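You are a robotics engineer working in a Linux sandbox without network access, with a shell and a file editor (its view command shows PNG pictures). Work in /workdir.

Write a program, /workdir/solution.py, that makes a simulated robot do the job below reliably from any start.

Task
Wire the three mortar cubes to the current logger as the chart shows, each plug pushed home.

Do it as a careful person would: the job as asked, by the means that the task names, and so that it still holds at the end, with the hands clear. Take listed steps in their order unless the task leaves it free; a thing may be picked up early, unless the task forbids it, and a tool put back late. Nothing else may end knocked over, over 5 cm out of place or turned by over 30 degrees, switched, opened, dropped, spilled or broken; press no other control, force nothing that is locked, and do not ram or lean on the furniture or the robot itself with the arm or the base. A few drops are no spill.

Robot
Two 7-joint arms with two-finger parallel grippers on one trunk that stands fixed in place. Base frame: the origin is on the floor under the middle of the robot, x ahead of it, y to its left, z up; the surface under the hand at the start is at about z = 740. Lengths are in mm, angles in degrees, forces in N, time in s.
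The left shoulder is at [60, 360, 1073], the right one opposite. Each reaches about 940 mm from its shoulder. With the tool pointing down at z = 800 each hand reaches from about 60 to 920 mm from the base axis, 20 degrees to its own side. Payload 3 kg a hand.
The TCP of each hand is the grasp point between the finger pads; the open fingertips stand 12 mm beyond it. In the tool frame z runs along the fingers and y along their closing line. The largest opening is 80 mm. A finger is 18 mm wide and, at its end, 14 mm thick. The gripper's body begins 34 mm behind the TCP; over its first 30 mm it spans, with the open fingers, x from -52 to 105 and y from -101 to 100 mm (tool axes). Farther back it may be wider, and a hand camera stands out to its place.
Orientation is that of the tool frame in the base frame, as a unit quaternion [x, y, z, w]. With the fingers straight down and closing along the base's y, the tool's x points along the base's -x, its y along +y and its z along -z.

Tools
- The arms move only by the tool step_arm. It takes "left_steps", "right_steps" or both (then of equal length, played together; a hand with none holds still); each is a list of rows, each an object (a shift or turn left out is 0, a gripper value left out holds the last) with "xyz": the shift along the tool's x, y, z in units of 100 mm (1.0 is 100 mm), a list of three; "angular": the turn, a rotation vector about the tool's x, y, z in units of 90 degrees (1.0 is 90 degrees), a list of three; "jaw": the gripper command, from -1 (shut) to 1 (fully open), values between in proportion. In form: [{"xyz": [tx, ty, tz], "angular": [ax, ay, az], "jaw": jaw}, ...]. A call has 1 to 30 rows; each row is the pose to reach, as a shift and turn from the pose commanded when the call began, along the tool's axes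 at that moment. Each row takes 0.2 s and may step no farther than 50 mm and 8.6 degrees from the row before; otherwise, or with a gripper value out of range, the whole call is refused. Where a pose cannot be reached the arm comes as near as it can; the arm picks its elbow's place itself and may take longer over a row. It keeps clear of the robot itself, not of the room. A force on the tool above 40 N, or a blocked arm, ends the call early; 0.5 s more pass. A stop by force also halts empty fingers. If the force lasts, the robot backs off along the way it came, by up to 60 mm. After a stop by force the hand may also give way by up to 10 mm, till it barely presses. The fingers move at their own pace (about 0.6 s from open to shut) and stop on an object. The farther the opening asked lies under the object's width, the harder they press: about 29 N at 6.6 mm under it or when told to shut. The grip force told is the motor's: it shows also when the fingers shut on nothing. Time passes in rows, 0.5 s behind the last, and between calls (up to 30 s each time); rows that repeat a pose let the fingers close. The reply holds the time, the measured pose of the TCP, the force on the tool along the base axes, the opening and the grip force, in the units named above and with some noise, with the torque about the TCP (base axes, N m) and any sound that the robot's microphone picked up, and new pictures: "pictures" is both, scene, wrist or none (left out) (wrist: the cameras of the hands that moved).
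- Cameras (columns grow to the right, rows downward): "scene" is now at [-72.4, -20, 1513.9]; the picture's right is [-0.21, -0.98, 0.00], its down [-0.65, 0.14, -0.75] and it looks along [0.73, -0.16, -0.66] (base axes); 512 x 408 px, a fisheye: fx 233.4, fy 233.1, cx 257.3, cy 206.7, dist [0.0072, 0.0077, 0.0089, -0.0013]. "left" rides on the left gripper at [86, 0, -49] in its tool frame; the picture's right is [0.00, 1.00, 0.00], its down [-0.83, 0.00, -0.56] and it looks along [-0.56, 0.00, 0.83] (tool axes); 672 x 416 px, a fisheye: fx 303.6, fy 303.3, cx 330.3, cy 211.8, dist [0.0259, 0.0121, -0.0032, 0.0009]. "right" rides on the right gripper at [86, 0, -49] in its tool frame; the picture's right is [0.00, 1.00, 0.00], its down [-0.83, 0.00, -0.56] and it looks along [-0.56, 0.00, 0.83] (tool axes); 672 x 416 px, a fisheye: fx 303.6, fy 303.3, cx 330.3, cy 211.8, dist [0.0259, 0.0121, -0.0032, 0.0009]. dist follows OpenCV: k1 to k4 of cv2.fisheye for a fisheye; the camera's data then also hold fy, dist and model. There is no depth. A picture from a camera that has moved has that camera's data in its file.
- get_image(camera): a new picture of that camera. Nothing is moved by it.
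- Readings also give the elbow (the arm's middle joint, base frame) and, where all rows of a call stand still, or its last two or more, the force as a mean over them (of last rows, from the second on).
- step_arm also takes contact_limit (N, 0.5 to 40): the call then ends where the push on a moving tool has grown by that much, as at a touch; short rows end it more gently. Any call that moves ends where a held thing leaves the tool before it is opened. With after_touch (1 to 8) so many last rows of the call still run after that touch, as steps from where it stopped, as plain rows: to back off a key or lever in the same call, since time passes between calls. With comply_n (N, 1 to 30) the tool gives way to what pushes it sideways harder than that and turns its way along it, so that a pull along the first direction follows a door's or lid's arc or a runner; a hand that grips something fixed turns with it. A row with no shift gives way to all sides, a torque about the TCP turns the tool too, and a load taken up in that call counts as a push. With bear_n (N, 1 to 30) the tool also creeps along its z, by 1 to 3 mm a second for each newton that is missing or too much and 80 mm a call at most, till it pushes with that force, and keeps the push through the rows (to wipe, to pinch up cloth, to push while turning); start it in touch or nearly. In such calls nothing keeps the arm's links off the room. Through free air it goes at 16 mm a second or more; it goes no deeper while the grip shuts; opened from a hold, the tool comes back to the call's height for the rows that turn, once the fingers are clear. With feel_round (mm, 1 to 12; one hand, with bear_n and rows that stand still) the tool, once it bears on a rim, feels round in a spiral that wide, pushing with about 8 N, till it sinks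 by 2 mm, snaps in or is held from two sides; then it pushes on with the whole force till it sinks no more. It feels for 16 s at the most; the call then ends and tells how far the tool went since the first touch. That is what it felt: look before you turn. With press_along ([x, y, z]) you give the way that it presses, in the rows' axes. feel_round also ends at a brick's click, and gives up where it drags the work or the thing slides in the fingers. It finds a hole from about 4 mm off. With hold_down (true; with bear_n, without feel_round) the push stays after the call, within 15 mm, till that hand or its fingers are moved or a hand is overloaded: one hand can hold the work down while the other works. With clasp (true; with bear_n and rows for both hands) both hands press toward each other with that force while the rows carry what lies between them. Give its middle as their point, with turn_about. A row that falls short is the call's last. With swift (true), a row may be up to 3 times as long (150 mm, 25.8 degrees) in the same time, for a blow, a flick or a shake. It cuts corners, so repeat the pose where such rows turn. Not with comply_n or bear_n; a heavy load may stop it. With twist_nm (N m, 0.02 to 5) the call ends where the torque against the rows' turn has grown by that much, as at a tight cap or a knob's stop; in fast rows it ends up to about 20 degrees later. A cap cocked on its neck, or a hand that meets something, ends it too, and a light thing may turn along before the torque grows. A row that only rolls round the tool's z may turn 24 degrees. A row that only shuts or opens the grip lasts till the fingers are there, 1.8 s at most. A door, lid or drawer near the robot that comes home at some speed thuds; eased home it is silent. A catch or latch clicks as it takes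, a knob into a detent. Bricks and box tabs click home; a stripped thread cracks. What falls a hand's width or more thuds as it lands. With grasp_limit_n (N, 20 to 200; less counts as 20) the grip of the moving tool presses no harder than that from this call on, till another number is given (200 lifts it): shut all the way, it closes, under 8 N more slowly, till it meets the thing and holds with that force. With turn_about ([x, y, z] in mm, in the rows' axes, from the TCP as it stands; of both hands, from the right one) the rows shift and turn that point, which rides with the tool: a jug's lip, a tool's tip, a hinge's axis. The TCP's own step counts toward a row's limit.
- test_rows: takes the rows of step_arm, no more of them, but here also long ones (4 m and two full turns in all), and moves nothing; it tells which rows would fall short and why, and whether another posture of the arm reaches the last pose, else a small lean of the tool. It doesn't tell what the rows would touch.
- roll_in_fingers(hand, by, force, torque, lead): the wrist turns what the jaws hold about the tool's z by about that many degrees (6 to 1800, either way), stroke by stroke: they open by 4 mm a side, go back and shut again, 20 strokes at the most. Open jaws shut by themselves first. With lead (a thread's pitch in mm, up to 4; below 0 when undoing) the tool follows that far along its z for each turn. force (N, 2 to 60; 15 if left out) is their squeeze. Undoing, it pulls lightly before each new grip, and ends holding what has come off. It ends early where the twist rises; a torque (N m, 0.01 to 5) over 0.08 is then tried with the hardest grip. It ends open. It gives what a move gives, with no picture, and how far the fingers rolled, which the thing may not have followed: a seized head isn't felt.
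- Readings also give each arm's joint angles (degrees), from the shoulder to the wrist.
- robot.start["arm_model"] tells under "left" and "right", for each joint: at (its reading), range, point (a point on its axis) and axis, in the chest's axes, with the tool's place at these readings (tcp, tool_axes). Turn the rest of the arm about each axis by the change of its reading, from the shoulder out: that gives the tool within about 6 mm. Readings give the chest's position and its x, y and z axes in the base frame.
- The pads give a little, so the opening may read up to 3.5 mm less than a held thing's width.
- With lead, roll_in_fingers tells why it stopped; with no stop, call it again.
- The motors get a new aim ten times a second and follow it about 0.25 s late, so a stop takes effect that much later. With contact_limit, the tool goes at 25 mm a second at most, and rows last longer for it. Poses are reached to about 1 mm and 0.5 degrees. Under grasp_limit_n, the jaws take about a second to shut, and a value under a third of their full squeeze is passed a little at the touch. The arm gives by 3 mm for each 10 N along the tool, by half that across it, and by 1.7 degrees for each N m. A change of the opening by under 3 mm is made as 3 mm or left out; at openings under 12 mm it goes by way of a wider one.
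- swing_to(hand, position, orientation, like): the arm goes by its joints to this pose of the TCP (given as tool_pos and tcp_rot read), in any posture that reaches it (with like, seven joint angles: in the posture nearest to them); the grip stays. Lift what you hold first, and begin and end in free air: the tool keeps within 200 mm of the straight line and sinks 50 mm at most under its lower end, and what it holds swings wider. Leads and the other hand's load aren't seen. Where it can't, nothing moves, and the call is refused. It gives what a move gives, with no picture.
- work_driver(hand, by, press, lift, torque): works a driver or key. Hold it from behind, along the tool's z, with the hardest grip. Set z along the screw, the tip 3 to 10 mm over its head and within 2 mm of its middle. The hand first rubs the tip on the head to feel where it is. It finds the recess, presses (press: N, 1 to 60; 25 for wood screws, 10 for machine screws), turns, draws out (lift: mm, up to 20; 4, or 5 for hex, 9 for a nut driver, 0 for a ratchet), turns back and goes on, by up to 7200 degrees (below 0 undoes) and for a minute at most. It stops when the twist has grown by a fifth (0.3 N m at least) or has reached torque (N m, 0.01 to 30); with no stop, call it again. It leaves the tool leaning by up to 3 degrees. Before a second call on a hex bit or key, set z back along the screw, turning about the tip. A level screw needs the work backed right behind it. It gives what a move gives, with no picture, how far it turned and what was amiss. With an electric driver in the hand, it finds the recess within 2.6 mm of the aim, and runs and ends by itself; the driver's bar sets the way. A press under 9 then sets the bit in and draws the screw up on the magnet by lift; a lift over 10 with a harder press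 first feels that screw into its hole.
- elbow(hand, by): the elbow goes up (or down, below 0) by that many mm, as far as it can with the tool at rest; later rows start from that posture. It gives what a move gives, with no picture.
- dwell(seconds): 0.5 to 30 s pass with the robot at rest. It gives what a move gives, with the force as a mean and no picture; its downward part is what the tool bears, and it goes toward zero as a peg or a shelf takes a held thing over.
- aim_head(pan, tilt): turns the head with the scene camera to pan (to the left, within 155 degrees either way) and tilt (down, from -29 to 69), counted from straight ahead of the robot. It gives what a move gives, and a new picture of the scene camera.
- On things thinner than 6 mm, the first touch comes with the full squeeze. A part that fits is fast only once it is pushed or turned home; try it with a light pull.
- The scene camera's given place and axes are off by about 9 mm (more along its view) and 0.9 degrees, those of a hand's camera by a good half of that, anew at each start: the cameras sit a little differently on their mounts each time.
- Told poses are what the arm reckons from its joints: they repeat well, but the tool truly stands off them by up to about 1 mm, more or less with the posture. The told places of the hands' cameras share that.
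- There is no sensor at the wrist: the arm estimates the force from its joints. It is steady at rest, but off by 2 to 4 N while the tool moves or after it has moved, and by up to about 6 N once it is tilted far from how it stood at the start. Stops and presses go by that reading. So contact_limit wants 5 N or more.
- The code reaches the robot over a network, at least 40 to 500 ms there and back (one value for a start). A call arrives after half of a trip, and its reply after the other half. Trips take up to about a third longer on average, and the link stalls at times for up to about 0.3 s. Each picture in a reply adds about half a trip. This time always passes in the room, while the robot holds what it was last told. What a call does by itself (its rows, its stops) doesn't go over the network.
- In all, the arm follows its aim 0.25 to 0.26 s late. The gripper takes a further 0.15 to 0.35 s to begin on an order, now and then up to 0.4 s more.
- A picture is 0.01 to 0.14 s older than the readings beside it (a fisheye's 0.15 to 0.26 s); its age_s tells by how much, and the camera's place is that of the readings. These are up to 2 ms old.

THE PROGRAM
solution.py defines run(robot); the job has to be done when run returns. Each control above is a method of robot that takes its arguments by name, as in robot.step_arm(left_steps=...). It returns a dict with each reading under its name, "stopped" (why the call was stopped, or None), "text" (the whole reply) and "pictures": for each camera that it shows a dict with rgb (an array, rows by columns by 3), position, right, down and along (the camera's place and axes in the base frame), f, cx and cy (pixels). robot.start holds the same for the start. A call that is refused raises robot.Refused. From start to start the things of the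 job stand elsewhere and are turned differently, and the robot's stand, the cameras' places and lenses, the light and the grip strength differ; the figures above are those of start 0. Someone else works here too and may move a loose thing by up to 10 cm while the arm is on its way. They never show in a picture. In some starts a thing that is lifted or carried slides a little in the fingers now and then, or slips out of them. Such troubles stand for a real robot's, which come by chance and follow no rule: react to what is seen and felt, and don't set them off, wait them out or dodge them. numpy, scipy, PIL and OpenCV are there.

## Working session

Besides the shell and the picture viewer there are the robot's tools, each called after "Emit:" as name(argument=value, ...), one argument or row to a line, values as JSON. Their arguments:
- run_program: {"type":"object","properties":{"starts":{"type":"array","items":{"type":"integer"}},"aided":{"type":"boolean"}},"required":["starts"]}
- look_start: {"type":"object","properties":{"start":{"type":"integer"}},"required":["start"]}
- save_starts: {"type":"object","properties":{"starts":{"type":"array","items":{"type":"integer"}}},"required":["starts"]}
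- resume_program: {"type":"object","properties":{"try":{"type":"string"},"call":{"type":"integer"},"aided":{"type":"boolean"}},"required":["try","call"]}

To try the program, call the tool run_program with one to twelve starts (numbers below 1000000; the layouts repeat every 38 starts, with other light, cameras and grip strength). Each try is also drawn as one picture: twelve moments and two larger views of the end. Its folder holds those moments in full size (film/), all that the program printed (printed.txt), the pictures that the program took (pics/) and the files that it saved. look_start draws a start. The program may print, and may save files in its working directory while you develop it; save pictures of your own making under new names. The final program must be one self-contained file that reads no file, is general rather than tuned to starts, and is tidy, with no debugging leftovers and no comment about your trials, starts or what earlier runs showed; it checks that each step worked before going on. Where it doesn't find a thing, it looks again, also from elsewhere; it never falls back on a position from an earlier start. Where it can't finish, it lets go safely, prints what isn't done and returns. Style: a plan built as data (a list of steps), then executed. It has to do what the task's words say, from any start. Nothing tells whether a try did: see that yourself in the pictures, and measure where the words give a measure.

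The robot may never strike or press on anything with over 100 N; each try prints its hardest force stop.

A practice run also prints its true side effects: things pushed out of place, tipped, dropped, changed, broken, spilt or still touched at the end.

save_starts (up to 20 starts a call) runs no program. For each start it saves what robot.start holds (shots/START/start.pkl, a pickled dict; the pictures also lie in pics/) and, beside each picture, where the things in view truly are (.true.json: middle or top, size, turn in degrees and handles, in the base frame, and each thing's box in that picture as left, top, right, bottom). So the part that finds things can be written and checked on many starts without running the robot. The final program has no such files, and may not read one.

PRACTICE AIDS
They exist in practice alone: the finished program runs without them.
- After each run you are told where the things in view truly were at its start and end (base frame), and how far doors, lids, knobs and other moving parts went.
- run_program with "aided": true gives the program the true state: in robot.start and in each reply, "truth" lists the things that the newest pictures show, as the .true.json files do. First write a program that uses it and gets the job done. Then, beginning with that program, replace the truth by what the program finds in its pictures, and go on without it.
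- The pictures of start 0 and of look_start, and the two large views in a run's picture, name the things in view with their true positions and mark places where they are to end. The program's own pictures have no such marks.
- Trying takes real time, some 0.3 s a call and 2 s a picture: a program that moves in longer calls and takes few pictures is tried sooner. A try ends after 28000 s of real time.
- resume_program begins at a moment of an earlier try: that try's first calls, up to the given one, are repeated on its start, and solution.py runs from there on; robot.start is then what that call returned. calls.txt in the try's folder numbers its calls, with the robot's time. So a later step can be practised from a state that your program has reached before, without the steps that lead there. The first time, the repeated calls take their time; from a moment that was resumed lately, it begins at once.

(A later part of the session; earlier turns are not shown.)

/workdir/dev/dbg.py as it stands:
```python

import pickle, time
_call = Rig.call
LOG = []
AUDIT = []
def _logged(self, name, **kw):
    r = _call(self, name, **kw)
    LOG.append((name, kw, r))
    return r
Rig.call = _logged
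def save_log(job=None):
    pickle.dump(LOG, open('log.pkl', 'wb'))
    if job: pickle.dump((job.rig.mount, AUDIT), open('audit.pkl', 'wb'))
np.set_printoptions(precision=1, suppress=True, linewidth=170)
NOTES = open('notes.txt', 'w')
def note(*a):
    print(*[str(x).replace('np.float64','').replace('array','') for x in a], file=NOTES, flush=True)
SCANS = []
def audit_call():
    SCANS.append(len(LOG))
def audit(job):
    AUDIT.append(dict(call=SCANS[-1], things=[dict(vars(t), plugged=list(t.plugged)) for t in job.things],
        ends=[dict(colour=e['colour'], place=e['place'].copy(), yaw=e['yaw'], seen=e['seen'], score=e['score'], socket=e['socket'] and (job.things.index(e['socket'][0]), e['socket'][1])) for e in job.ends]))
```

View /workdir/dev/m0.png

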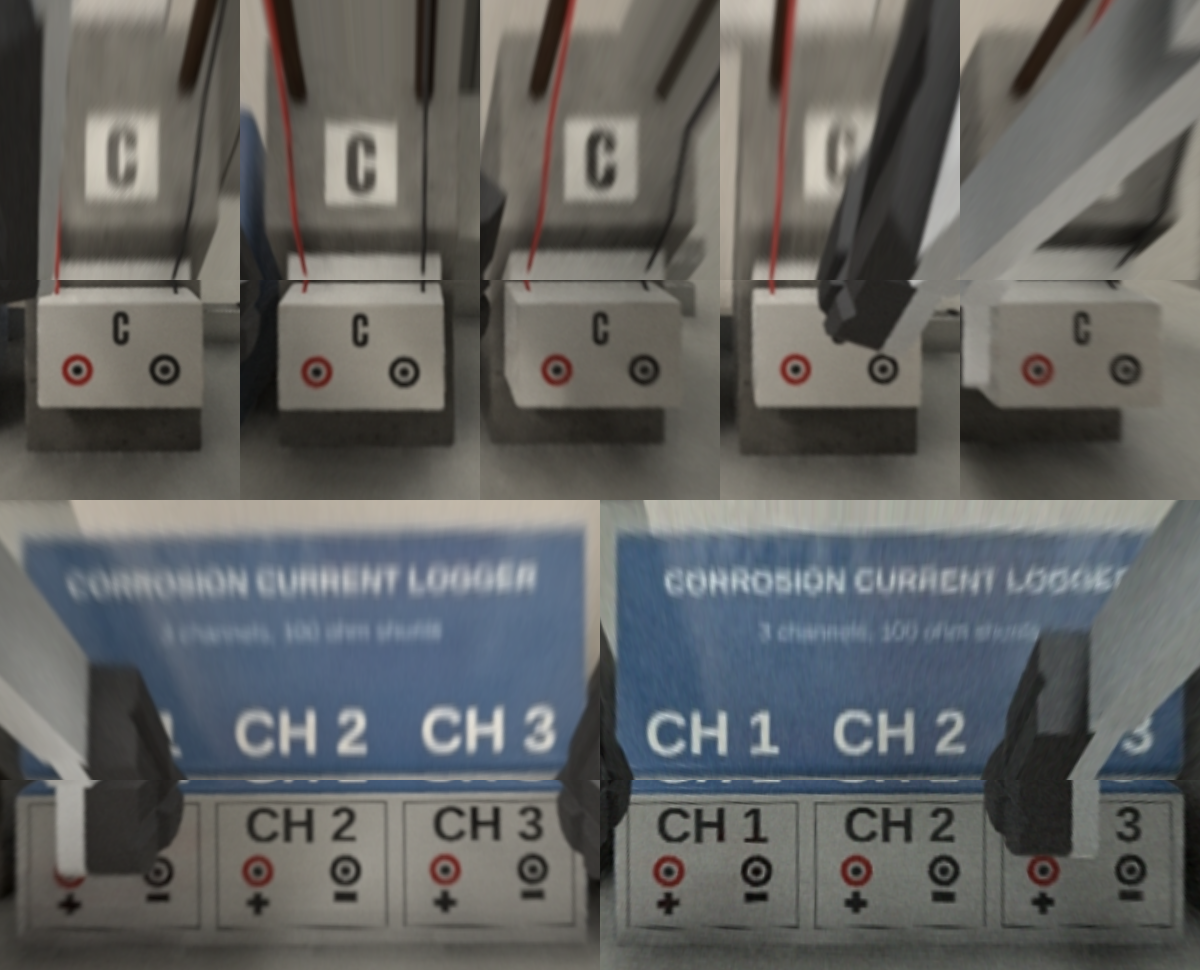

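```bash
cd /workdir; ls; wc -l src/*.py dev/*.py; cat build.sh; cat src/a_head.py src/b_rig.py
```

```text
__pycache__
build.sh
dev
pics
runs
shots
solution.py
src
start0
   120 src/a_head.py
   163 src/b_rig.py
   220 src/c_sockets.py
   212 src/d_plugs.py
   119 src/f_grips.py
   478 src/g_job.py
    72 src/h_plan.py
    34 dev/base.py
    63 dev/bench.py
    18 dev/calls.py
    27 dev/cam.py
    23 dev/dbg.py
    22 dev/e1.py
    37 dev/e2.py
    41 dev/e3.py
    21 dev/e4.py
    55 dev/e5.py
    26 dev/e6.py
    10 dev/lib.py
    18 dev/mont.py
    20 dev/show.py
    11 dev/sv.py
    11 dev/t1.py
    34 dev/t10.py
    12 dev/t11.py
    10 dev/t12.py
     7 dev/t2.py
    27 dev/t3.py
    22 dev/t4.py
    21 dev/t5.py
    31 dev/t6.py
    12 dev/t7.py
    10 dev/t8.py
    22 dev/t9.py
     8 dev/view.py
    41 dev/x1.py
  2078 total
#!/bin/sh
cd /workdir && cat src/*.py dev/dbg.py > solution.py && python3 -m py_compile solution.py
import collections
import contextlib
import functools
import itertools
import math

import cv2
import numpy as np
from scipy import ndimage, optimize
from scipy.spatial.transform import Rotation

HANDS = ("left", "right")
SIDE = {"left": 1.0, "right": -1.0}
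TABLE_Z = 740.0
UP = np.array([0.0, 0.0, 1.0])


class Setback(Exception):
    """Something that kept a step from being done this time."""


# ---------------------------------------------------------------- geometry

def unit(v):
    v = np.asarray(v, float)
    return v / np.maximum(np.linalg.norm(v, axis=-1, keepdims=True), 1e-9)


def heading(yaw):
    """The level direction that is turned by yaw degrees from the base's x."""
    return np.array([math.cos(math.radians(yaw)), math.sin(math.radians(yaw)), 0.0])


def yaw_of(v):
    return math.degrees(math.atan2(v[1], v[0]))


def wrap(angle):
    return (angle + 180.0) % 360.0 - 180.0


def tool_axes(yaw=0.0, tilt=0.0, roll=0.0):
    """Fingers down, facing along yaw with the camera behind; tilt puts the fingertips ahead."""
    return Rotation.from_euler("ZYX", [yaw, -tilt, roll], degrees=True).as_matrix() @ np.diag([-1.0, 1.0, -1.0])


def angles_of(axes):
    yaw, pitch, roll = Rotation.from_matrix(axes @ np.diag([-1.0, 1.0, -1.0])).as_euler("ZYX", degrees=True)
    return np.array([yaw, -pitch, roll])


class View:
    """A fisheye picture with its camera; mount is the correction of the camera's seat (mm, radians)."""

    def __init__(self, data, hand=None, mount=None):
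        self.hand = hand
        self.rgb = np.ascontiguousarray(data["rgb"])
        u, _, v = np.linalg.svd(np.array([data["right"], data["down"], data["along"]], float).T)
        self.told = (np.array(data["position"], float), u @ v)
        self.f = np.array([data["f"], data["fy"]], float)
        self.c = np.array([data["cx"], data["cy"]], float)
        self.k = np.array(data["dist"], float)
        self.seat(np.zeros(6) if mount is None else mount)

    def seat(self, mount):
        position, axes = self.told
        self.position = position + axes @ mount[:3]
        self.axes = axes @ Rotation.from_rotvec(mount[3:]).as_matrix()

    def rings(self):
        return find_rings(self)

    def _stretch(self, angle):
        a = angle * angle
        return 1 + a * (self.k[0] + a * (self.k[1] + a * (self.k[2] + a * self.k[3])))

    def project(self, points):
        q = (np.asarray(points, float) - self.position) @ self.axes
        radius = np.maximum(np.hypot(q[..., 0], q[..., 1]), 1e-9)
        angle = np.arctan2(radius, q[..., 2])
        return q[..., :2] * (angle * self._stretch(angle) / radius)[..., None] * self.f + self.c

    def ray(self, pixels):
        m = (np.asarray(pixels, float) - self.c) / self.f
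        bent = np.maximum(np.linalg.norm(m, axis=-1), 1e-9)
        angle = bent
        for _ in range(8):
            angle = bent / self._stretch(angle)
        return np.concatenate([m * (np.sin(angle) / bent)[..., None], np.cos(angle)[..., None]], -1) @ self.axes.T

    def meet(self, pixels, point, normal):
        """Where the pixels' rays meet a plane."""
        rays = self.ray(pixels)
        return self.position + rays * (((point - self.position) @ normal) / (rays @ normal))[..., None]

    def inside(self, pixels, margin=2.0):
        height, width = self.rgb.shape[:2]
        x, y = pixels[..., 0], pixels[..., 1]
        in_circle = np.hypot(x - self.c[0], y - self.c[1]) < 0.5 * width - 12.0
        return in_circle & (x > margin) & (y > margin) & (x < width - 1 - margin) & (y < height - 1 - margin)

    def behind_fingers(self, points):
        """Whether points lie in the part of the picture that the hand's own fingers can cover."""
        pixels = self.project(points) - self.c
        aside = np.abs(pixels[..., 0])
        return (pixels[..., 1] > 78.0 + 1.4 * np.maximum(aside - 190.0, 0.0))

    def sample(self, points):
        """The colours seen at a 2-D array of points, and which of the points are in the picture."""
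        pixels = self.project(points).astype(np.float32)
        colours = cv2.remap(self.rgb.astype(np.float32), pixels[..., 0], pixels[..., 1], cv2.INTER_LINEAR,
                            borderMode=cv2.BORDER_REPLICATE)
        return colours, self.inside(pixels)


def grid(origin, row_step, column_step, rows, columns):
    return (np.asarray(origin, float) + np.arange(rows)[:, None, None] * np.asarray(row_step, float)
            + np.arange(columns)[None, :, None] * np.asarray(column_step, float))


# ---------------------------------------------------------------- motion

REACH = 711.0                   # from the shoulder to the wrist, a little short of stretched
WRIST_BACK, WRIST_ASIDE = 207.0, 88.0       # the wrist's place behind the TCP and off the tool's axis
WRIST_MIDDLE = -45.0            # of the last joint's range
WRIST_EASY = 150.0              # how far it turns from there without help from the elbow


class Rig:
    """The robot with its latest readings; poses are (position, (yaw, tilt, roll)) in the base frame."""

    def __init__(self, robot):
        self.robot = robot
        self.state = robot.start
        self.mount = {hand: np.zeros(6) for hand in HANDS}
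        self.shoulder = {hand: np.add(robot.start["chest position"], robot.start["arm_model"][hand]["point"][1])
                         for hand in HANDS}
        self.aim = {hand: (self.position(hand), self.axes(hand)) for hand in HANDS}

    def call(self, name, **arguments):
        reply = getattr(self.robot, name)(**arguments)
        if "left_tool_pos" in reply:
            self.state = reply
        return reply

    def position(self, hand):
        return np.array(self.state[hand + "_tool_pos"], float)

    def axes(self, hand):
        return Rotation.from_quat(self.state[hand + "_tcp_rot"]).as_matrix()

    def bearing(self, hand, position):
        return yaw_of(position - self.shoulder[hand])

    def angles(self, hand):
        """The commanded yaw, tilt and roll, with the yaw counted as far round as the wrist has turned."""
        position, axes = self.aim[hand]
        angles = angles_of(axes)
        turned = self.bearing(hand, position) + SIDE[hand] * self.state[hand + "_joint angles"][6]
        angles[0] = turned + wrap(angles[0] - turned)
        return angles

    def wrist_yaw(self, hand, position, yaw):
        """The count of a yaw that lies nearest to the wrist's range."""
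        middle = self.bearing(hand, position) + SIDE[hand] * WRIST_MIDDLE
        return middle + wrap(yaw - middle)

    def strain(self, hand, position, yaw):
        """By how many degrees the elbow has to help the wrist to this yaw."""
        return max(abs(wrap(yaw - self.bearing(hand, position) - SIDE[hand] * WRIST_MIDDLE)) - WRIST_EASY, 0.0)

    def spare_reach(self, hand, position, angles):
        along = tool_axes(*angles)[:, 2]
        arm = position - WRIST_BACK * along - self.shoulder[hand]
        wrist = arm - WRIST_ASIDE * unit(arm - (arm @ along) * along)
        return REACH - np.linalg.norm(wrist) - 2.0 * self.strain(hand, position, angles[0])

    def within_reach(self, hand, position, angles):
        """The position, drawn toward the shoulder as far as is needed."""
        short = max(10.0 - self.spare_reach(hand, position, angles), 0.0)
        return position - short * heading(self.bearing(hand, position))

    def width(self, hand):
        return float(self.state[hand + "_gripper_width"])

    def force(self, hand):
        return np.array(self.state[hand + "_contact_force"], float)

    def _poses(self, paths, step):
        """Poses a row apart along the hands' paths, leg by leg together; what is None stays as it was."""
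        now = {hand: (self.aim[hand][0], self.angles(hand)) for hand in paths}
        poses = {hand: [] for hand in paths}
        for leg in itertools.zip_longest(*paths.values(), fillvalue=(None, None)):
            goals = {hand: [old if new is None else np.asarray(new, float) for old, new in zip(now[hand], goal)]
                     for hand, goal in zip(paths, leg)}
            count = max(max(1, math.ceil(np.linalg.norm(goals[hand][0] - now[hand][0]) / step),
                            math.ceil(np.linalg.norm(goals[hand][1] - now[hand][1]) / 7.5)) for hand in paths)
            for hand, share in itertools.product(paths, np.arange(1, count + 1) / count):
                position, angles = (old + share * (new - old) for old, new in zip(now[hand], goals[hand]))
                poses[hand].append((position, tool_axes(*angles)))
            now = goals
        return poses

    def _rows(self, hand, poses, opening):
        position, axes = self.aim[hand]
        rows = [{"xyz": ((goal - position) @ axes / 100.0).tolist(),
                 "angular": (Rotation.from_matrix(axes.T @ turned).as_rotvec(degrees=True) / 90.0).tolist()}
                for goal, turned in poses]
        return rows if opening is None else [dict(row, jaw=opening / 40.0 - 1.0) for row in rows]

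    def _follow(self, hand, pose, lost):
        """Keeps track of the commanded pose, which rows count from, leaning on the measured one."""
        position, axes = pose
        share = 1.0 if lost else 0.3 if np.linalg.norm(self.force(hand)) < 5.0 else 0.0
        if share and np.linalg.norm(self.position(hand) - position) > 3.0:
            share = 1.0
        slip = Rotation.from_matrix(axes.T @ self.axes(hand)).as_rotvec()
        self.aim[hand] = (position + share * (self.position(hand) - position),
                          axes @ Rotation.from_rotvec(share * slip).as_matrix())

    def go(self, paths, step=42.0, opening=None, rest=0, look=False, **options):
        """Moves one or both hands along their paths, then rests for some rows; gives the last reply.

        A move that feels its way may end early; any other has to arrive."""
        poses = self._poses(paths, step)
        count = max(map(len, poses.values())) + rest + (1 if look else 0)
        poses = {hand: some + some[-1:] * (count - len(some)) for hand, some in poses.items()}
        turning = any(turn is not None for path in paths.values() for _, turn in path)
        size = 22 if turning else 30
        at_rest = {hand: self.force(hand) for hand in paths}
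        limit = options.pop("contact_limit", None)
        for first in range(0, count, size):
            if limit:
                borne = max(np.linalg.norm(self.force(hand) - at_rest[hand]) for hand in paths)
                options["contact_limit"] = max(limit - float(borne), 5.0)
            part = {hand: some[first:first + size] for hand, some in poses.items()}
            rows = {hand + "_steps": self._rows(hand, some, opening) for hand, some in part.items()}
            pictures = "wrist" if look and first + size >= count else "none"
            reply = self.call("step_arm", pictures=pictures, **rows, **options)
            astray = any(np.linalg.norm(self.position(hand) - some[-1][0]) > 7.0
                         and np.linalg.norm(self.force(hand)) < 8.0 for hand, some in part.items())
            ended = bool(reply["stopped"]) or astray
            for hand, some in part.items():
                self._follow(hand, some[-1], lost=ended or "bear_n" in options or "out of reach" in reply["text"])
            if ended and not options:
                raise Setback(reply["stopped"] or "a place was out of reach")
            if ended:
                break
        return reply

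    def straighten(self, hand):
        """Puts an elbow that has wandered back into the arm's upright plane, with the tool in place."""
        joints, (position, axes) = self.state[hand + "_joint angles"], self.aim[hand]
        if abs(joints[2]) > 15.0:
            first = -SIDE[hand] * self.bearing(hand, position)
            like = [first, 0.0, 0.0, joints[3], 0.0, joints[5], first + SIDE[hand] * float(self.angles(hand)[0])]
            reply = self.call("swing_to", hand=hand, position=position.tolist(), like=like,
                              orientation=Rotation.from_matrix(axes).as_quat().tolist())
            note(" straighten", hand, joints, self.state[hand + "_joint angles"], self.position(hand) - position, reply["stopped"])
            self._follow(hand, (position, axes), lost=bool(reply["stopped"]))

    def move(self, hand, position=None, angles=None, **options):
        return self.go({hand: [(position, angles)]}, **options)

    def shift(self, hand, by, **options):
        return self.move(hand, self.aim[hand][0] + by, **options)

    def press(self, hand, along, force, rows, **options):
        """Lets the tool creep along a direction till it bears with that force."""
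        along = (unit(along) @ self.aim[hand][1]).tolist()
        return self.move(hand, rest=rows - 1, bear_n=force, press_along=along, **options)

    def view(self, hand, reply=None):
        if reply is None or hand not in reply["pictures"]:
            reply = self.call("get_image", camera=hand)
        return View(reply["pictures"][hand], hand, self.mount[hand])

    def look(self, poses, **options):
        """Brings hands to their poses and gives their cameras' views."""
        reply = self.go({hand: [pose] for hand, pose in poses.items()}, look=True, **options)
        return [self.view(hand, reply) for hand in poses]
```

```bash
cd /workdir; cat src/c_sockets.py
```

```text
# ---------------------------------------------------------------- sockets

RING_EDGES = (2.2, 4.3, 8.0)    # radii of a socket's hole and of its coloured ring
CUBE_WIDTH, CUBE_DEPTH = 100.0, 125.0       # the depth counts from the face of its terminal block
PAIR_GAP = 44.0                 # from a red socket to its black neighbour


def ring_pattern(radius, blur):
    hole, inner, outer = (0.5 + 0.5 * np.tanh((radius - edge) / blur) for edge in RING_EDGES)
    return hole - inner + outer


def fit_ring(view, centre, yaw=0.0):
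    """Fits a socket's ring near a point of an upright face; gives its place, colour and the fit's quality."""
    reach = RING_EDGES[2] + 2.5
    across = heading(yaw + 90)
    corners = view.project([centre + reach * (a * across + b * UP) for a in (-1, 1) for b in (-1, 1)])
    if not view.inside(corners).all():
        return None
    (x0, y0), (x1, y1) = corners.min(0).astype(int), corners.max(0).astype(int) + 1
    pixels = np.stack(np.meshgrid(np.arange(x0, x1 + 1), np.arange(y0, y1 + 1)), -1).reshape(-1, 2)
    pixels = pixels[np.linalg.norm(view.meet(pixels, centre, heading(yaw)) - centre, axis=1) < reach]
    if len(pixels) < 60:
        return None
    colours = view.rgb[pixels[:, 1], pixels[:, 0]].astype(float)
    rays = view.ray(pixels)

    def radii(p):
        middle, normal = centre + p[0] * across + p[1] * UP, heading(yaw + 10 * p[3])
        hits = view.position + rays * (((middle - view.position) @ normal) / (rays @ normal))[:, None]
        return np.linalg.norm(hits - middle, axis=1) / p[2]

    shade = colours[:, 1] - colours[:, 1].mean()
    shade /= shade.std() + 1e-6

    def misfit(p):
        pattern = ring_pattern(radii(p), 0.2 + abs(p[4]))
        pattern = (pattern - pattern.mean()) / (pattern.std() + 1e-6)
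        return np.append(pattern - shade, 0.3 * p[3])

    fit = optimize.least_squares(misfit, [0, 0, 1, 0, 0.6], max_nfev=15, xtol=1e-3, ftol=1e-3)
    radius = radii(fit.x)
    band, around = colours[(radius > 5.0) & (radius < 7.3)], colours[radius > 8.8]
    if min(len(band), len(around)) < 5 or not 0.7 < fit.x[2] < 1.4:
        return None
    tint = np.median(band, 0) / np.maximum(np.median(around, 0), 1)
    middle = centre + fit.x[0] * across + fit.x[1] * UP
    return {"view": view, "pixel": view.project(middle), "red": tint[0] > tint[1] + 0.2,
            "place": view.position + (middle - view.position) / fit.x[2],
            "quality": 1 - np.mean(fit.fun[:-1] ** 2) / 2 if tint[1] < 0.75 else 0.0}


def find_rings(view):
    """All socket rings in a view, sought on upright planes at a series of distances."""
    template = ring_pattern(np.hypot(*np.mgrid[-10:11, -10:11]), 0.9).astype(np.float32)
    found = []
    for distance in 90.0 * 1.13 ** np.arange(15):
        half = int(1.2 * distance)
        origin = np.array([view.position[0] + distance, view.position[1] + half, TABLE_Z + 95])
        points = grid(origin, -UP, (0, -1, 0), 85, 2 * half)
        colours, seen = view.sample(points)
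        score = cv2.matchTemplate(np.ascontiguousarray(colours[..., 1]), template, cv2.TM_CCOEFF_NORMED)
        peaks = (score > 0.55) & (score == ndimage.maximum_filter(score, 11)) & seen[10:-10, 10:-10]
        found += [(score[r, c], points[r + 10, c + 10]) for r, c in zip(*np.nonzero(peaks))]
    rings, tried = [], []
    for _, centre in sorted(found, key=lambda item: -item[0])[:80]:
        pixel = view.project(centre)
        if all(np.linalg.norm(pixel - other) > 5 for other in tried):
            tried.append(pixel)
            ring = fit_ring(view, centre)
            if ring and ring["quality"] > 0.8:
                rings.append(ring)
    return rings


def ring_pairs(rings):
    """Red rings with their black neighbours, placed by the gap between them and by their being level."""
    pairs = []
    for red, black in itertools.product([r for r in rings if r["red"]], [r for r in rings if not r["red"]]):
        gap = red["place"] - black["place"]
        if abs(gap[1] - PAIR_GAP) < 24 and abs(gap[0]) < 45 and abs(gap[2]) < 24:
            view = red["view"]
            rays = view.ray([red["pixel"], black["pixel"]])
            spots = rays / -rays[:, 2:]
            places = view.position + spots * PAIR_GAP / np.linalg.norm(spots[0] - spots[1])
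            if 22 < places[0, 2] - TABLE_Z < 78 and abs(wrap(yaw_of(places[0] - places[1]) - 90)) < 55:
                pairs.append({"rings": (red, black), "places": places})
    return pairs


def pair_groups(views):
    """The sightings of each pair of sockets, from left to right, with the nearest sighting first."""
    pairs = [pair for view in views for pair in ring_pairs(view.rings)]
    groups = []
    for pair in sorted(pairs, key=lambda p: np.linalg.norm(p["places"][0] - p["rings"][0]["view"].position)):
        near = [g for g in groups if (np.abs((g[0]["places"] - pair["places"]).mean(0)) < (45, 35, 30)).all()]
        if near:
            near[0].append(pair)
        else:
            groups.append([pair])
    return sorted(groups, key=lambda group: -group[0]["places"][0, 1])


def adjust(tracks, places, mounts):
    """Fits the rings' places and both cameras' seats to all sightings; each view may be off a little."""
    views = list({id(ring["view"]): ring["view"] for track in tracks for ring in track}.values())
    seen = [[(i, ring["pixel"]) for i, track in enumerate(tracks) for ring in track if ring["view"] is view]
            for view in views]
    seen = [(np.array([i for i, _ in some]), np.array([pixel for _, pixel in some])) for some in seen]
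    seat_spread = np.array([4.0] * 3 + [0.007] * 3)
    view_spread = np.array([0.25] * 3 + [0.0006] * 3)
    size = 3 * len(tracks)

    def misfit(x):
        points, seats, slips = x[:size].reshape(-1, 3), x[size:size + 12].reshape(2, 6), x[size + 12:].reshape(-1, 6)
        errors = []
        for view, (numbers, pixels), slip in zip(views, seen, slips):
            view.seat(seats[HANDS.index(view.hand)] * seat_spread + slip * view_spread)
            error = (view.project(points[numbers]) - pixels) / 0.2
            errors.append((error / (1 + np.sum(error ** 2, 1, keepdims=True) / 9) ** 0.25).ravel())
        return np.concatenate(errors + [x[size:]])

    start = np.concatenate([np.ravel(places)] + [mounts[hand] / seat_spread for hand in HANDS]
                           + [np.zeros(6 * len(views))])
    x = optimize.least_squares(misfit, start, max_nfev=25, ftol=1e-4).x
    misfit(x)
    return x[:size].reshape(-1, 3), dict(zip(HANDS, x[size:size + 12].reshape(2, 6) * seat_spread))


class Thing:
    """A cube or the logger, known by its row of sockets: red, black, red and so on from the left."""

    def __init__(self, places):
        self.middle = places.mean(0)
        self.yaw = yaw_of(places[0] - places[-1]) - 90
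        self.offsets = (places - self.middle) @ heading(self.yaw + 90)
        self.plugged = [False] * len(places)
        self.is_logger = len(places) > 2
        self.name = "the logger" if self.is_logger else "a cube"
        self.pushes_due = 5

    def point(self, depth, left, up=0.0):
        return self.middle + depth * heading(self.yaw) + left * heading(self.yaw + 90) + up * UP

    def socket(self, index):
        return self.point(0.0, self.offsets[index])

    def socket_name(self, index):
        return f"channel {index // 2 + 1} of the logger" if self.is_logger else self.name

    def blocks(self):
        """The room that the thing and its plugs take: (near, far, right, left, top) about its face."""
        body = [(0, 110, -146, 146, 80)] if self.is_logger else [(0, 25, -38, 38, 97), (25, 125, -50, 50, 100),
                                                                 (50, 110, -36, 36, 132)]
        top = self.middle[2] - TABLE_Z + PLUG_RADIUS
        return body + [(-45, 0, left - 6, left + 6, top) for left, used in zip(self.offsets, self.plugged) if used]

    def hulls(self):
        """The corners of what hides the table from a camera."""
        return [np.array([self.point(a, b, TABLE_Z + c - self.middle[2]) for a in (near - 2, far + 300 * (near >= 0))
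                          for b in (right - 1, left + 1) for c in (0 if near >= 0 else top - 12, top)])
                for near, far, right, left, top in self.blocks()]

    def gap(self, points):
        """How far points, or the nearest of them, stay from the thing."""
        depth, side = (points - self.middle) @ heading(self.yaw), (points - self.middle) @ heading(self.yaw + 90)
        return min(np.max([near - depth, depth - far, right - side, side - left, points[..., 2] - TABLE_Z - top], 0).min()
                   for near, far, right, left, top in self.blocks())

    def shows(self, views):
        """Whether the views show most of the sockets where they are thought to be."""
        hits = [any(np.linalg.norm(view.project(self.socket(i)) - ring["pixel"]) < 6 for view in views for ring in view.rings)
                for i in range(len(self.offsets))]
        return np.mean(hits) >= 0.5

    def locate(self, views, others, reach):
        """Finds the thing again by its sockets, within reach of where it was; gives those that were seen."""
        taken = [other.socket(i) for other in others for i in range(len(other.offsets))]
        spots = []
        for view in views:
            for ring in view.rings:
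                spot = view.meet(ring["pixel"], self.middle, UP)
                ratio = np.linalg.norm(spot - view.position) / np.linalg.norm(ring["place"] - view.position)
                if abs(ratio - 1) < 0.14 and all(np.linalg.norm(view.project(p) - ring["pixel"]) > 6 for p in taken):
                    spots.append((spot, ring["red"], np.linalg.norm(spot - view.position) ** -2))
        numbers = range(len(self.offsets))
        best, least = [], 0.0
        for (anchor, red, _), i, turn in itertools.product(spots, numbers, np.arange(-36, 37, 2.0)):
            across = heading(self.yaw + turn + 90)
            middle = anchor - self.offsets[i] * across
            moved = np.linalg.norm(middle - self.middle)
            if red == (i % 2 == 0) and moved < reach:
                hits = [(j, spot, weight) for j in numbers for spot, is_red, weight in spots if is_red == (j % 2 == 0)
                        and np.linalg.norm(spot - middle - self.offsets[j] * across) < (8.0 if self.plugged[j] else 5.0)]
                cost = moved / 150 + abs(turn) / 90 - sum(0.6 if self.plugged[j] else 1.0 for j in {hit[0] for hit in hits})
                if cost < least:
                    best, least = hits, cost
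        free = [hit for hit in best if not self.plugged[hit[0]]]
        if free:
            numbers, places, weights = (np.array(column) for column in zip(*free))
            centre, offset = np.average(places, 0, weights), np.average(self.offsets[numbers], 0, weights)
            if len(set(numbers)) > 1:
                self.yaw = yaw_of((weights * (self.offsets[numbers] - offset)) @ (places - centre)) - 90
            self.middle = centre - offset * heading(self.yaw + 90)
        return {hit[0] for hit in best}

    def free(self):
        return {i for i, used in enumerate(self.plugged) if not used}

    def glare(self, view, index):
        """How light the middle of a socket looks against the face; a plug that is home covers it."""
        column = grid(self.point(0.0, self.offsets[index] + 2.0, 13.0), -0.5 * UP, -heading(self.yaw + 90), 50, 5)
        colours, seen = view.sample(column)
        if not seen.all():
            return math.nan
        shade = colours[..., 1].mean(1)
        shade /= shade[:5].max()
        top = int(np.argmax(shade < 0.6))
        return float(shade[top + 4:top + 26].max()) if shade[top] < 0.6 else 1.0
```

```bash
cd /workdir; cat src/d_plugs.py src/f_grips.py
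```

```text
# ---------------------------------------------------------------- leads

COLOURS = ("red", "black")
PLUG_RADIUS = 5.5
PLUG_Z = TABLE_Z + PLUG_RADIUS
BODY_LENGTH = 30.0              # a plug's place is the middle of its body
PIN_LENGTH = 18.0
CONE_LENGTH = 11.0


class Plan:
    """A view laid flat on the table, with how red and how black each spot is against the top."""

    def __init__(self, view, low, high, hidden=(), cell=1.0):
        self.view, self.cell, self.low = view, cell, np.array(low[:2], float)
        rows, columns = ((np.array(high[:2]) - self.low) / cell).astype(int)
        self.points = grid((*self.low, PLUG_Z), (cell, 0, 0), (0, cell, 0), rows, columns)
        rgb, seen = view.sample(self.points)
        self.rgb = cv2.GaussianBlur(rgb, (0, 0), 0.5 / cell)
        covered = np.zeros(seen.shape, np.uint8)
        for corners in hidden:
            cv2.fillConvexPoly(covered, cv2.convexHull(self.cells(corners)[:, ::-1].round().astype(np.int32)), 1)
        self.seen = seen & (covered == 0) & ~view.behind_fingers(self.points)
        coarse = cv2.resize(cv2.GaussianBlur(rgb, (0, 0), 1.5 / cell), None, fx=cell / 2, fy=cell / 2, interpolation=cv2.INTER_AREA)
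        level = cv2.morphologyEx(coarse[..., 1], cv2.MORPH_CLOSE, cv2.getStructuringElement(cv2.MORPH_ELLIPSE, (23, 23)))
        level = np.maximum(cv2.resize(cv2.GaussianBlur(level, (0, 0), 1.5), (columns, rows)), 1.0)
        bright = np.percentile(level[self.seen], 80) if self.seen.any() else 255.0
        self.table = self.seen & (level > 0.5 * bright)
        bare = self.table & (self.rgb[..., 1] > 0.9 * level) & (level > 0.8 * bright)
        cast = np.median(self.rgb[bare][:, 0] / self.rgb[bare][:, 1]) if bare.any() else 1.0
        green, red = self.rgb[..., 1] / level, self.rgb[..., 0] / (level * cast)
        reds = np.clip((red - green - 0.1) / 0.38, 0, 1)
        blacks = np.clip((0.76 - red) / 0.4, 0, 1) * np.clip(1.3 - 6 * (red - green), 0, 1)
        self.mask = {"red": reds * self.table, "black": blacks * self.table}
        self.dark = np.maximum(np.clip((0.8 - green) / 0.42, 0, 1), reds) * self.table
        self.bare = (self.table & (self.dark < 0.4)).astype(np.float32)

    def cells(self, points):
        """Row and column at which the camera sees these points."""
        eye = self.view.position
        offset = np.asarray(points, float) - eye
        flat = eye[:2] + offset[..., :2] * ((PLUG_Z - eye[2]) / np.minimum(offset[..., 2:], -5.0))
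        return (flat - self.low) / self.cell

    def read(self, layer, points):
        cells = self.cells(points)
        return ndimage.map_coordinates(layer, [cells[..., 0], cells[..., 1]], order=1, output=np.float32)


def plug_outline(places, axes, eye):
    """Points just inside and just outside the outlines of plugs as seen from eye, and points on their bodies."""
    sight = unit(places - eye)
    side = unit(np.cross(axes, sight))
    along = np.sum(axes * sight, -1, keepdims=True)
    slant = along / np.sqrt(np.maximum(1 - along ** 2, 0.05))
    half, margin = BODY_LENGTH / 2, 1.4
    flank = [(s, sign * PLUG_RADIUS, 0, sign, 0) for s in np.linspace(-half + 2, half - 2, 7) for sign in (-1, 1)]
    cone = [(-half - s, sign * (4.3 - 0.19 * s), 0, sign, 0) for s in (5.0, 7.5, 10.0) for sign in (-1, 1)]
    front = [(half, w, 1, 0, math.sqrt(PLUG_RADIUS ** 2 - w ** 2)) for w in (-4.2, -3.6, -3.0, 3.0, 3.6, 4.2)]
    body = [(s, w, 0, 0, 0) for s in np.linspace(-half + 2, half - 2, 5) for w in (-2.5, 0, 2.5)]
    s, w, out_s, out_w, bulge = np.array(flank + cone + front + body).T
    s = s + bulge * np.abs(slant)
    edge = places[..., None, :] + s[..., None] * axes[..., None, :] + w[:, None] * side[..., None, :]
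    outward = ((out_s * np.sqrt(1 + slant ** 2))[..., None] * axes[..., None, :]
               + out_w[:, None] * side[..., None, :]) * margin
    count = len(flank + cone + front)
    return (edge - outward)[..., :count, :], (edge + outward)[..., :count, :], edge[..., count:, :]


def plug_score(plan, colour, places, axes):
    """How well plugs of a colour with these places and axes fit a plan: about 1 for a free plug."""
    inner, outer, body = plug_outline(places, axes, plan.view.position)
    own = plan.mask[colour]
    edges = plan.read(own, inner) - plan.read(own, outer)
    filled = 0.6 * plan.read(own, body) + 0.4 * plan.read(plan.dark, body)
    return (0.4 * edges[..., :14].mean(-1) + 0.25 * edges[..., 14:20].mean(-1) + 0.35 * edges[..., 20:].mean(-1)
            - 1.5 * (1 - filled.mean(-1)))


def level_axes(yaws):
    yaws = np.radians(yaws)
    return np.stack([np.cos(yaws), np.sin(yaws), np.zeros_like(yaws)], -1)


def refine_plug(plan, colour, place, yaw):
    """Climbs from a rough pose of a lying plug to the one that fits best."""
    moves = np.array(list(itertools.product((-1, 0, 1), repeat=3)), float)
    for size in (1.6, 1.6, 0.8, 0.8, 0.4, 0.4, 0.2):
        places = place + size * (1.5 * moves[:, :1] * heading(yaw) + 0.7 * moves[:, 1:2] * heading(yaw + 90))
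        yaws = yaw + 2.5 * size * moves[:, 2]
        scores = plug_score(plan, colour, places, level_axes(yaws))
        best = int(np.argmax(scores))
        place, yaw = places[best], yaws[best]
    return {"colour": colour, "place": place, "yaw": wrap(yaw), "score": float(scores[best]), "plan": plan}


def overlap(a, b):
    """Whether two plug fits lie on the same body."""
    offset = a["place"] - b["place"]
    return any(abs(offset @ heading(p["yaw"])) < 24 and abs(offset @ heading(p["yaw"] + 90)) < 8.5 for p in (a, b))


def distinct(plugs):
    kept = []
    for plug in sorted(plugs, key=lambda p: -p["score"]):
        if not any(overlap(plug, other) for other in kept):
            kept.append(plug)
    return kept


def on_table(plan, plug):
    """Whether the table shows on both sides of a plug, as it does not along its edges."""
    sides = [grid(plug["place"] - 12 * heading(plug["yaw"]) + side * heading(plug["yaw"] + 90), 4 * heading(plug["yaw"]),
                  side / 3 * heading(plug["yaw"] + 90), 7, 6) for side in (-9.0, 9.0)]
    return all(plan.read(plan.bare, points).mean() > 0.1 for points in sides)


def find_plugs(plan, least=0.25):
    """The plugs that lie on the table in a plan."""
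    plugs = []
    yaws = np.arange(0.0, 360.0, 10.0)
    for colour in COLOURS:
        thick = cv2.GaussianBlur(plan.mask[colour].astype(np.float32), (0, 0), 3.0 / plan.cell)
        spacing = int(round(2 / plan.cell))
        seeds = plan.points[::spacing, ::spacing][thick[::spacing, ::spacing] > 0.66]
        if len(seeds) > 1500:
            seeds = seeds[::len(seeds) // 1500 + 1]
        if not len(seeds):
            continue
        scores = plug_score(plan, colour, np.repeat(seeds[:, None], len(yaws), 1),
                            np.repeat(level_axes(yaws)[None], len(seeds), 0))
        tried = []
        for index in np.argsort(-scores, axis=None)[:600]:
            seed, turn = np.unravel_index(index, scores.shape)
            if scores[seed, turn] < least - 0.3 or len(tried) > 40:
                break
            if all(np.linalg.norm(seeds[seed] - place) > 8 or abs(wrap(yaws[turn] - yaw)) > 35 for place, yaw in tried):
                tried.append((seeds[seed], yaws[turn]))
                plugs.append(refine_plug(plan, colour, seeds[seed], yaws[turn]))
    return distinct([plug for plug in plugs if plug["score"] > least and on_table(plan, plug)])


STRIDE = 4.0                    # of a traced cable


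def trace(plan, colour, start, yaw, length, width=250):
    """Follows a cable by a beam search; gives for each stride the beam's points, yaws, costs and forerunners."""
    layer = np.clip(1.6 * plan.mask[colour] + 0.45 * plan.dark, 0, 1)
    layer = np.where(plan.table, layer * (1 - 0.55 * (plan.mask[colour] < 0.3 * plan.dark)), 0.55).astype(np.float32)
    turns = np.array([-18.0, -10.0, -4.0, 0.0, 4.0, 10.0, 18.0])
    points, yaws, costs = np.array([start], float), np.array([yaw], float), np.zeros(1)
    beams = []
    for _ in range(int(length / STRIDE)):
        before = np.repeat(np.arange(len(points)), len(turns))
        bend = np.tile(turns, len(points))
        yaws = yaws[before] + bend
        points = points[before] + STRIDE * level_axes(yaws)
        costs = costs[before] + (1 - plan.read(layer, points)) + (bend / 16.0) ** 2
        order = np.argsort(costs)
        keys = np.column_stack([points[order, :2] / 1.5, yaws[order] % 360 / 8.0]).round().astype(np.int64)
        kept = order[np.sort(np.unique(keys @ (1 << 24, 1 << 8, 1), return_index=True)[1])[:width]]
        points, yaws, costs = points[kept], yaws[kept], costs[kept]
        beams.append((points, yaws, costs, before[kept]))
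    return beams


def tail(plug):
    return plug["place"] - (BODY_LENGTH / 2 + CONE_LENGTH) * heading(plug["yaw"])


def own_cable(plan, plug, length):
    """Points along a plug's cable, from the plug on, each with the yaw that leads to the plug."""
    path, index = [], 0
    for points, yaws, _, before in reversed(trace(plan, plug["colour"], tail(plug), plug["yaw"] + 180, length + 40)):
        path.append((points[index], wrap(yaws[index] + 180)))
        index = before[index]
    path = path[::-1][:int(length / STRIDE)]
    return list(itertools.takewhile(lambda item: plan.read(plan.table.astype(np.float32), item[0][None])[0] > 0.5, path))


def pairings(items):
    """All ways to sort items into pairs."""
    if not items:
        yield []
    for i in range(1, len(items)):
        for rest in pairings(items[1:i] + items[i + 1:]):
            yield [(items[0], items[i])] + rest


def apart(a, b):
    return math.hypot(np.linalg.norm((a["place"] - b["place"])[:2]), 0.5 * wrap(a["yaw"] - b["yaw"]))


def chance_of(end, plug):
    """How likely a loose end is to lie as this plug does: most stay put, and those that were stirred go farthest."""
    def density(pose, spread):
        return math.exp(-apart(pose, plug) / spread) / (8 * math.pi * spread ** 3)

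    if end["sent"]:
        return 0.1 * density(end, 2.5) + 0.4 * density(end["sent"], 5.0) + 0.5 * density(end["sent"], 50.0)
    still, spread = (0.15, 60.0) if end["stirred"] else (0.7, 25.0)
    return still * density(end, 2.5) + (1 - still) * density(end, spread)


def follow(ends, plugs):
    """Tells which of the plugs now seen is which loose end; None for an end that does not show."""
    costs = np.full((len(ends), len(plugs) + len(ends)), 12.0)
    for (i, end), (j, plug) in itertools.product(enumerate(ends), enumerate(plugs)):
        gain = 25 * (min(plug["score"], 0.8) - 0.25)
        costs[i, j] = -math.log(chance_of(end, plug)) - gain if end["colour"] == plug["colour"] else 1e3
    return [plugs[j] if j < len(plugs) else None for j in optimize.linear_sum_assignment(costs)[1]]


# ---------------------------------------------------------------- choosing grips

FINGER_LENGTH = 12.0            # beyond the TCP
FINGER_WIDTH = 18.0
FINGER_THICKNESS = 14.0
CABLE = 3.5


def hand_points(opening):
    """Points over the outside of fingers, gripper and camera, in the tool frame."""
    half = opening / 2
    fingers = [(x, side * (half + y), z) for x in (-10, 10) for side in (-1, 1)
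               for y, z in ((0, 12), (8, 12), (15, 12), (0, -10), (10, -10), (20, -10), (0, -34), (14, -34), (28, -34))]
    body = [(x, y, z) for y in np.linspace(-102, 102, 19)
            for x, z in ((-52, -110), (-52, -46), (-26, -34), (0, -34), (26, -34), (34, -60), (34, -110))]
    camera = [(x, y, z) for y in (-24, -12, 0, 12, 24) for x, z in ((50, -34), (70, -34), (90, -36), (108, -50))]
    return np.array(fingers + body + camera, float)


def room(things, position, angles, opening):
    """How far a hand in this pose stays from the things."""
    points = position + hand_points(opening) @ tool_axes(*angles).T
    return min(thing.gap(points) for thing in things)


class Grip:
    """Fingers standing on the table about a spot; rise is how far they keep above it as they shut."""

    def __init__(self, spot, yaw, tilt, opening, kind="plug", trouble=0.0, rise=0.0):
        self.spot, self.angles, self.opening = np.array(spot, float), (yaw, tilt, 0.0), opening
        self.kind, self.trouble, self.rise = kind, trouble, rise
        lean = math.radians(tilt)
        height = TABLE_Z + FINGER_LENGTH * math.cos(lean) + FINGER_WIDTH / 2 * math.sin(lean)
        back = (height + rise - PLUG_Z) * math.tan(lean)
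        self.position = np.array([spot[0], spot[1], height]) - back * heading(yaw)

    def room(self, things):
        return room(things, self.position, self.angles, self.opening)

    def spare_reach(self, rig, hand):
        return rig.spare_reach(hand, self.position, self.angles)


def patch(spot, yaw, along, across):
    """A grid of points a millimetre apart about a spot, over ranges along and across a yaw."""
    return grid(spot + along[0] * heading(yaw) + across[0] * heading(yaw + 90), heading(yaw), heading(yaw + 90),
                int(along[1] - along[0]) + 1, int(across[1] - across[0]) + 1)


def litter(plan, layer, spot, yaw, along, across):
    """The dark area in square millimetres to the left and to the right of a spot."""
    return np.array([np.sum(plan.read(layer, patch(spot, yaw, along, span)) > 0.55)
                     for span in (across, (-across[1], -across[0]))])


def clutter_about(plan, plug):
    """What lies about a plug, and of that what is as thick as a plug."""
    offset = plan.points - plug["place"]
    along, across = offset @ heading(plug["yaw"]), np.abs(offset @ heading(plug["yaw"] + 90))
    clutter = plan.dark * ~((across < np.where(along < 17, 7.5, 4.5)) & (along > -28) & (along < 35))
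    disc = cv2.getStructuringElement(cv2.MORPH_ELLIPSE, (int(7 / plan.cell) | 1,) * 2)
    return clutter, cv2.morphologyEx(clutter.astype(np.float32), cv2.MORPH_OPEN, disc)


def crossed(plan, plug, clutter, along):
    """How likely it is that a cable lies across this stretch of a plug."""
    other = plan.mask[COLOURS[plug["colour"] == "red"]]
    if litter(plan, other, plug["place"], plug["yaw"], (along[0], min(along[1], 12)), (0, 2)).min() > 3:
        return 1.0
    wider = (along[0] - 4, along[1] + 4)
    own = clutter * (plan.mask[plug["colour"]] > 0.4)
    return 0.4 * (litter(plan, own, plug["place"], plug["yaw"], wider, (8, 10)).min() > 2)


def plug_grips(plan, plug, tilts):
    """The ways to take a lying plug by its body: facing as it does, or the other way round only to move it."""
    clutter, thick = clutter_about(plan, plug)
    grips = []
    manners = ((0, 22.0), (0, 17.0), (180, 22.0), (150, 32.0), (210, 32.0))
    for along, (turn, opening) in itertools.product((-4.0, 0.0, -7.0, 3.0), manners):
        spot, yaw = plug["place"] + along * heading(plug["yaw"]), wrap(plug["yaw"] + turn)
        zone = (-10, 10), (5, opening / 2 + FINGER_THICKNESS + 1)
        cables, plugs = (litter(plan, layer, spot, yaw, *zone).sum() for layer in (clutter, thick))
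        trouble = (0.2 * (cables > 4) + 0.002 * cables + min(plugs / 15, 2.5) + 0.01 * abs(along + 4)
                   + 0.01 * abs(22 - opening) + 2.0 * crossed(plan, plug, clutter, (along - 11, along + 11)))
        rise = CABLE + 0.3 if cables > 4 else 0.0
        grips += [Grip(spot, yaw, tilt, opening, "backward" if turn else "plug", trouble, rise) for tilt in tilts]
    return grips


def cable_grips(plan, plug, path):
    """The ways to pinch a plug's cable; the best are near the plug, where nothing else lies beside it."""
    return [Grip(spot, yaw, 4.0, 15.0, "cable", STRIDE * number / 160
                 + litter(plan, plan.dark, spot, yaw, (-11, 11), (5.5, 22)).sum() / 12)
            for number, (spot, yaw) in enumerate(path) if number % 2]


def rakes(plan, plug, path):
    """Where shut fingers can be set down behind a plug or its cable to draw it away from the things."""
    clutter, _ = clutter_about(plan, plug)
    stations = [(plug["place"] + along * heading(plug["yaw"]), plug["yaw"], 9.5, trouble)
                for along, trouble in ((-12, 0.0), (-22, 0.02), (0, 0.05), (20, 0.5))]
    stations += [(spot, yaw, 5.0, 0.1 + STRIDE * number / 100) for number, (spot, yaw) in enumerate(path) if number % 2]
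    grips = []
    for spot, yaw, clear, trouble in stations:
        slant = abs(math.sin(math.radians(yaw)))
        if slant > 0.55:
            behind = spot + (FINGER_WIDTH / 2 + (clear + FINGER_THICKNESS * math.sqrt(1 - slant ** 2)) / slant, 0, 0)
            trouble += min(litter(plan, clutter, behind, 0.0, (-9, 9), (0, 14)).sum() / 100, 0.6)
            grips += [Grip(behind, 0.0, tilt, 0.0, "rake", trouble + tilt / 500) for tilt in (20.0, 30.0)]
    return grips


def bare_share(plans, place, yaw):
    """How much of the table about a plug that lay there would be bare."""
    points = patch(place, yaw, (-42, 40), (-32, 32))[::2, ::2]
    return np.mean(np.max([plan.read(plan.bare, points) for plan in plans], 0))
```

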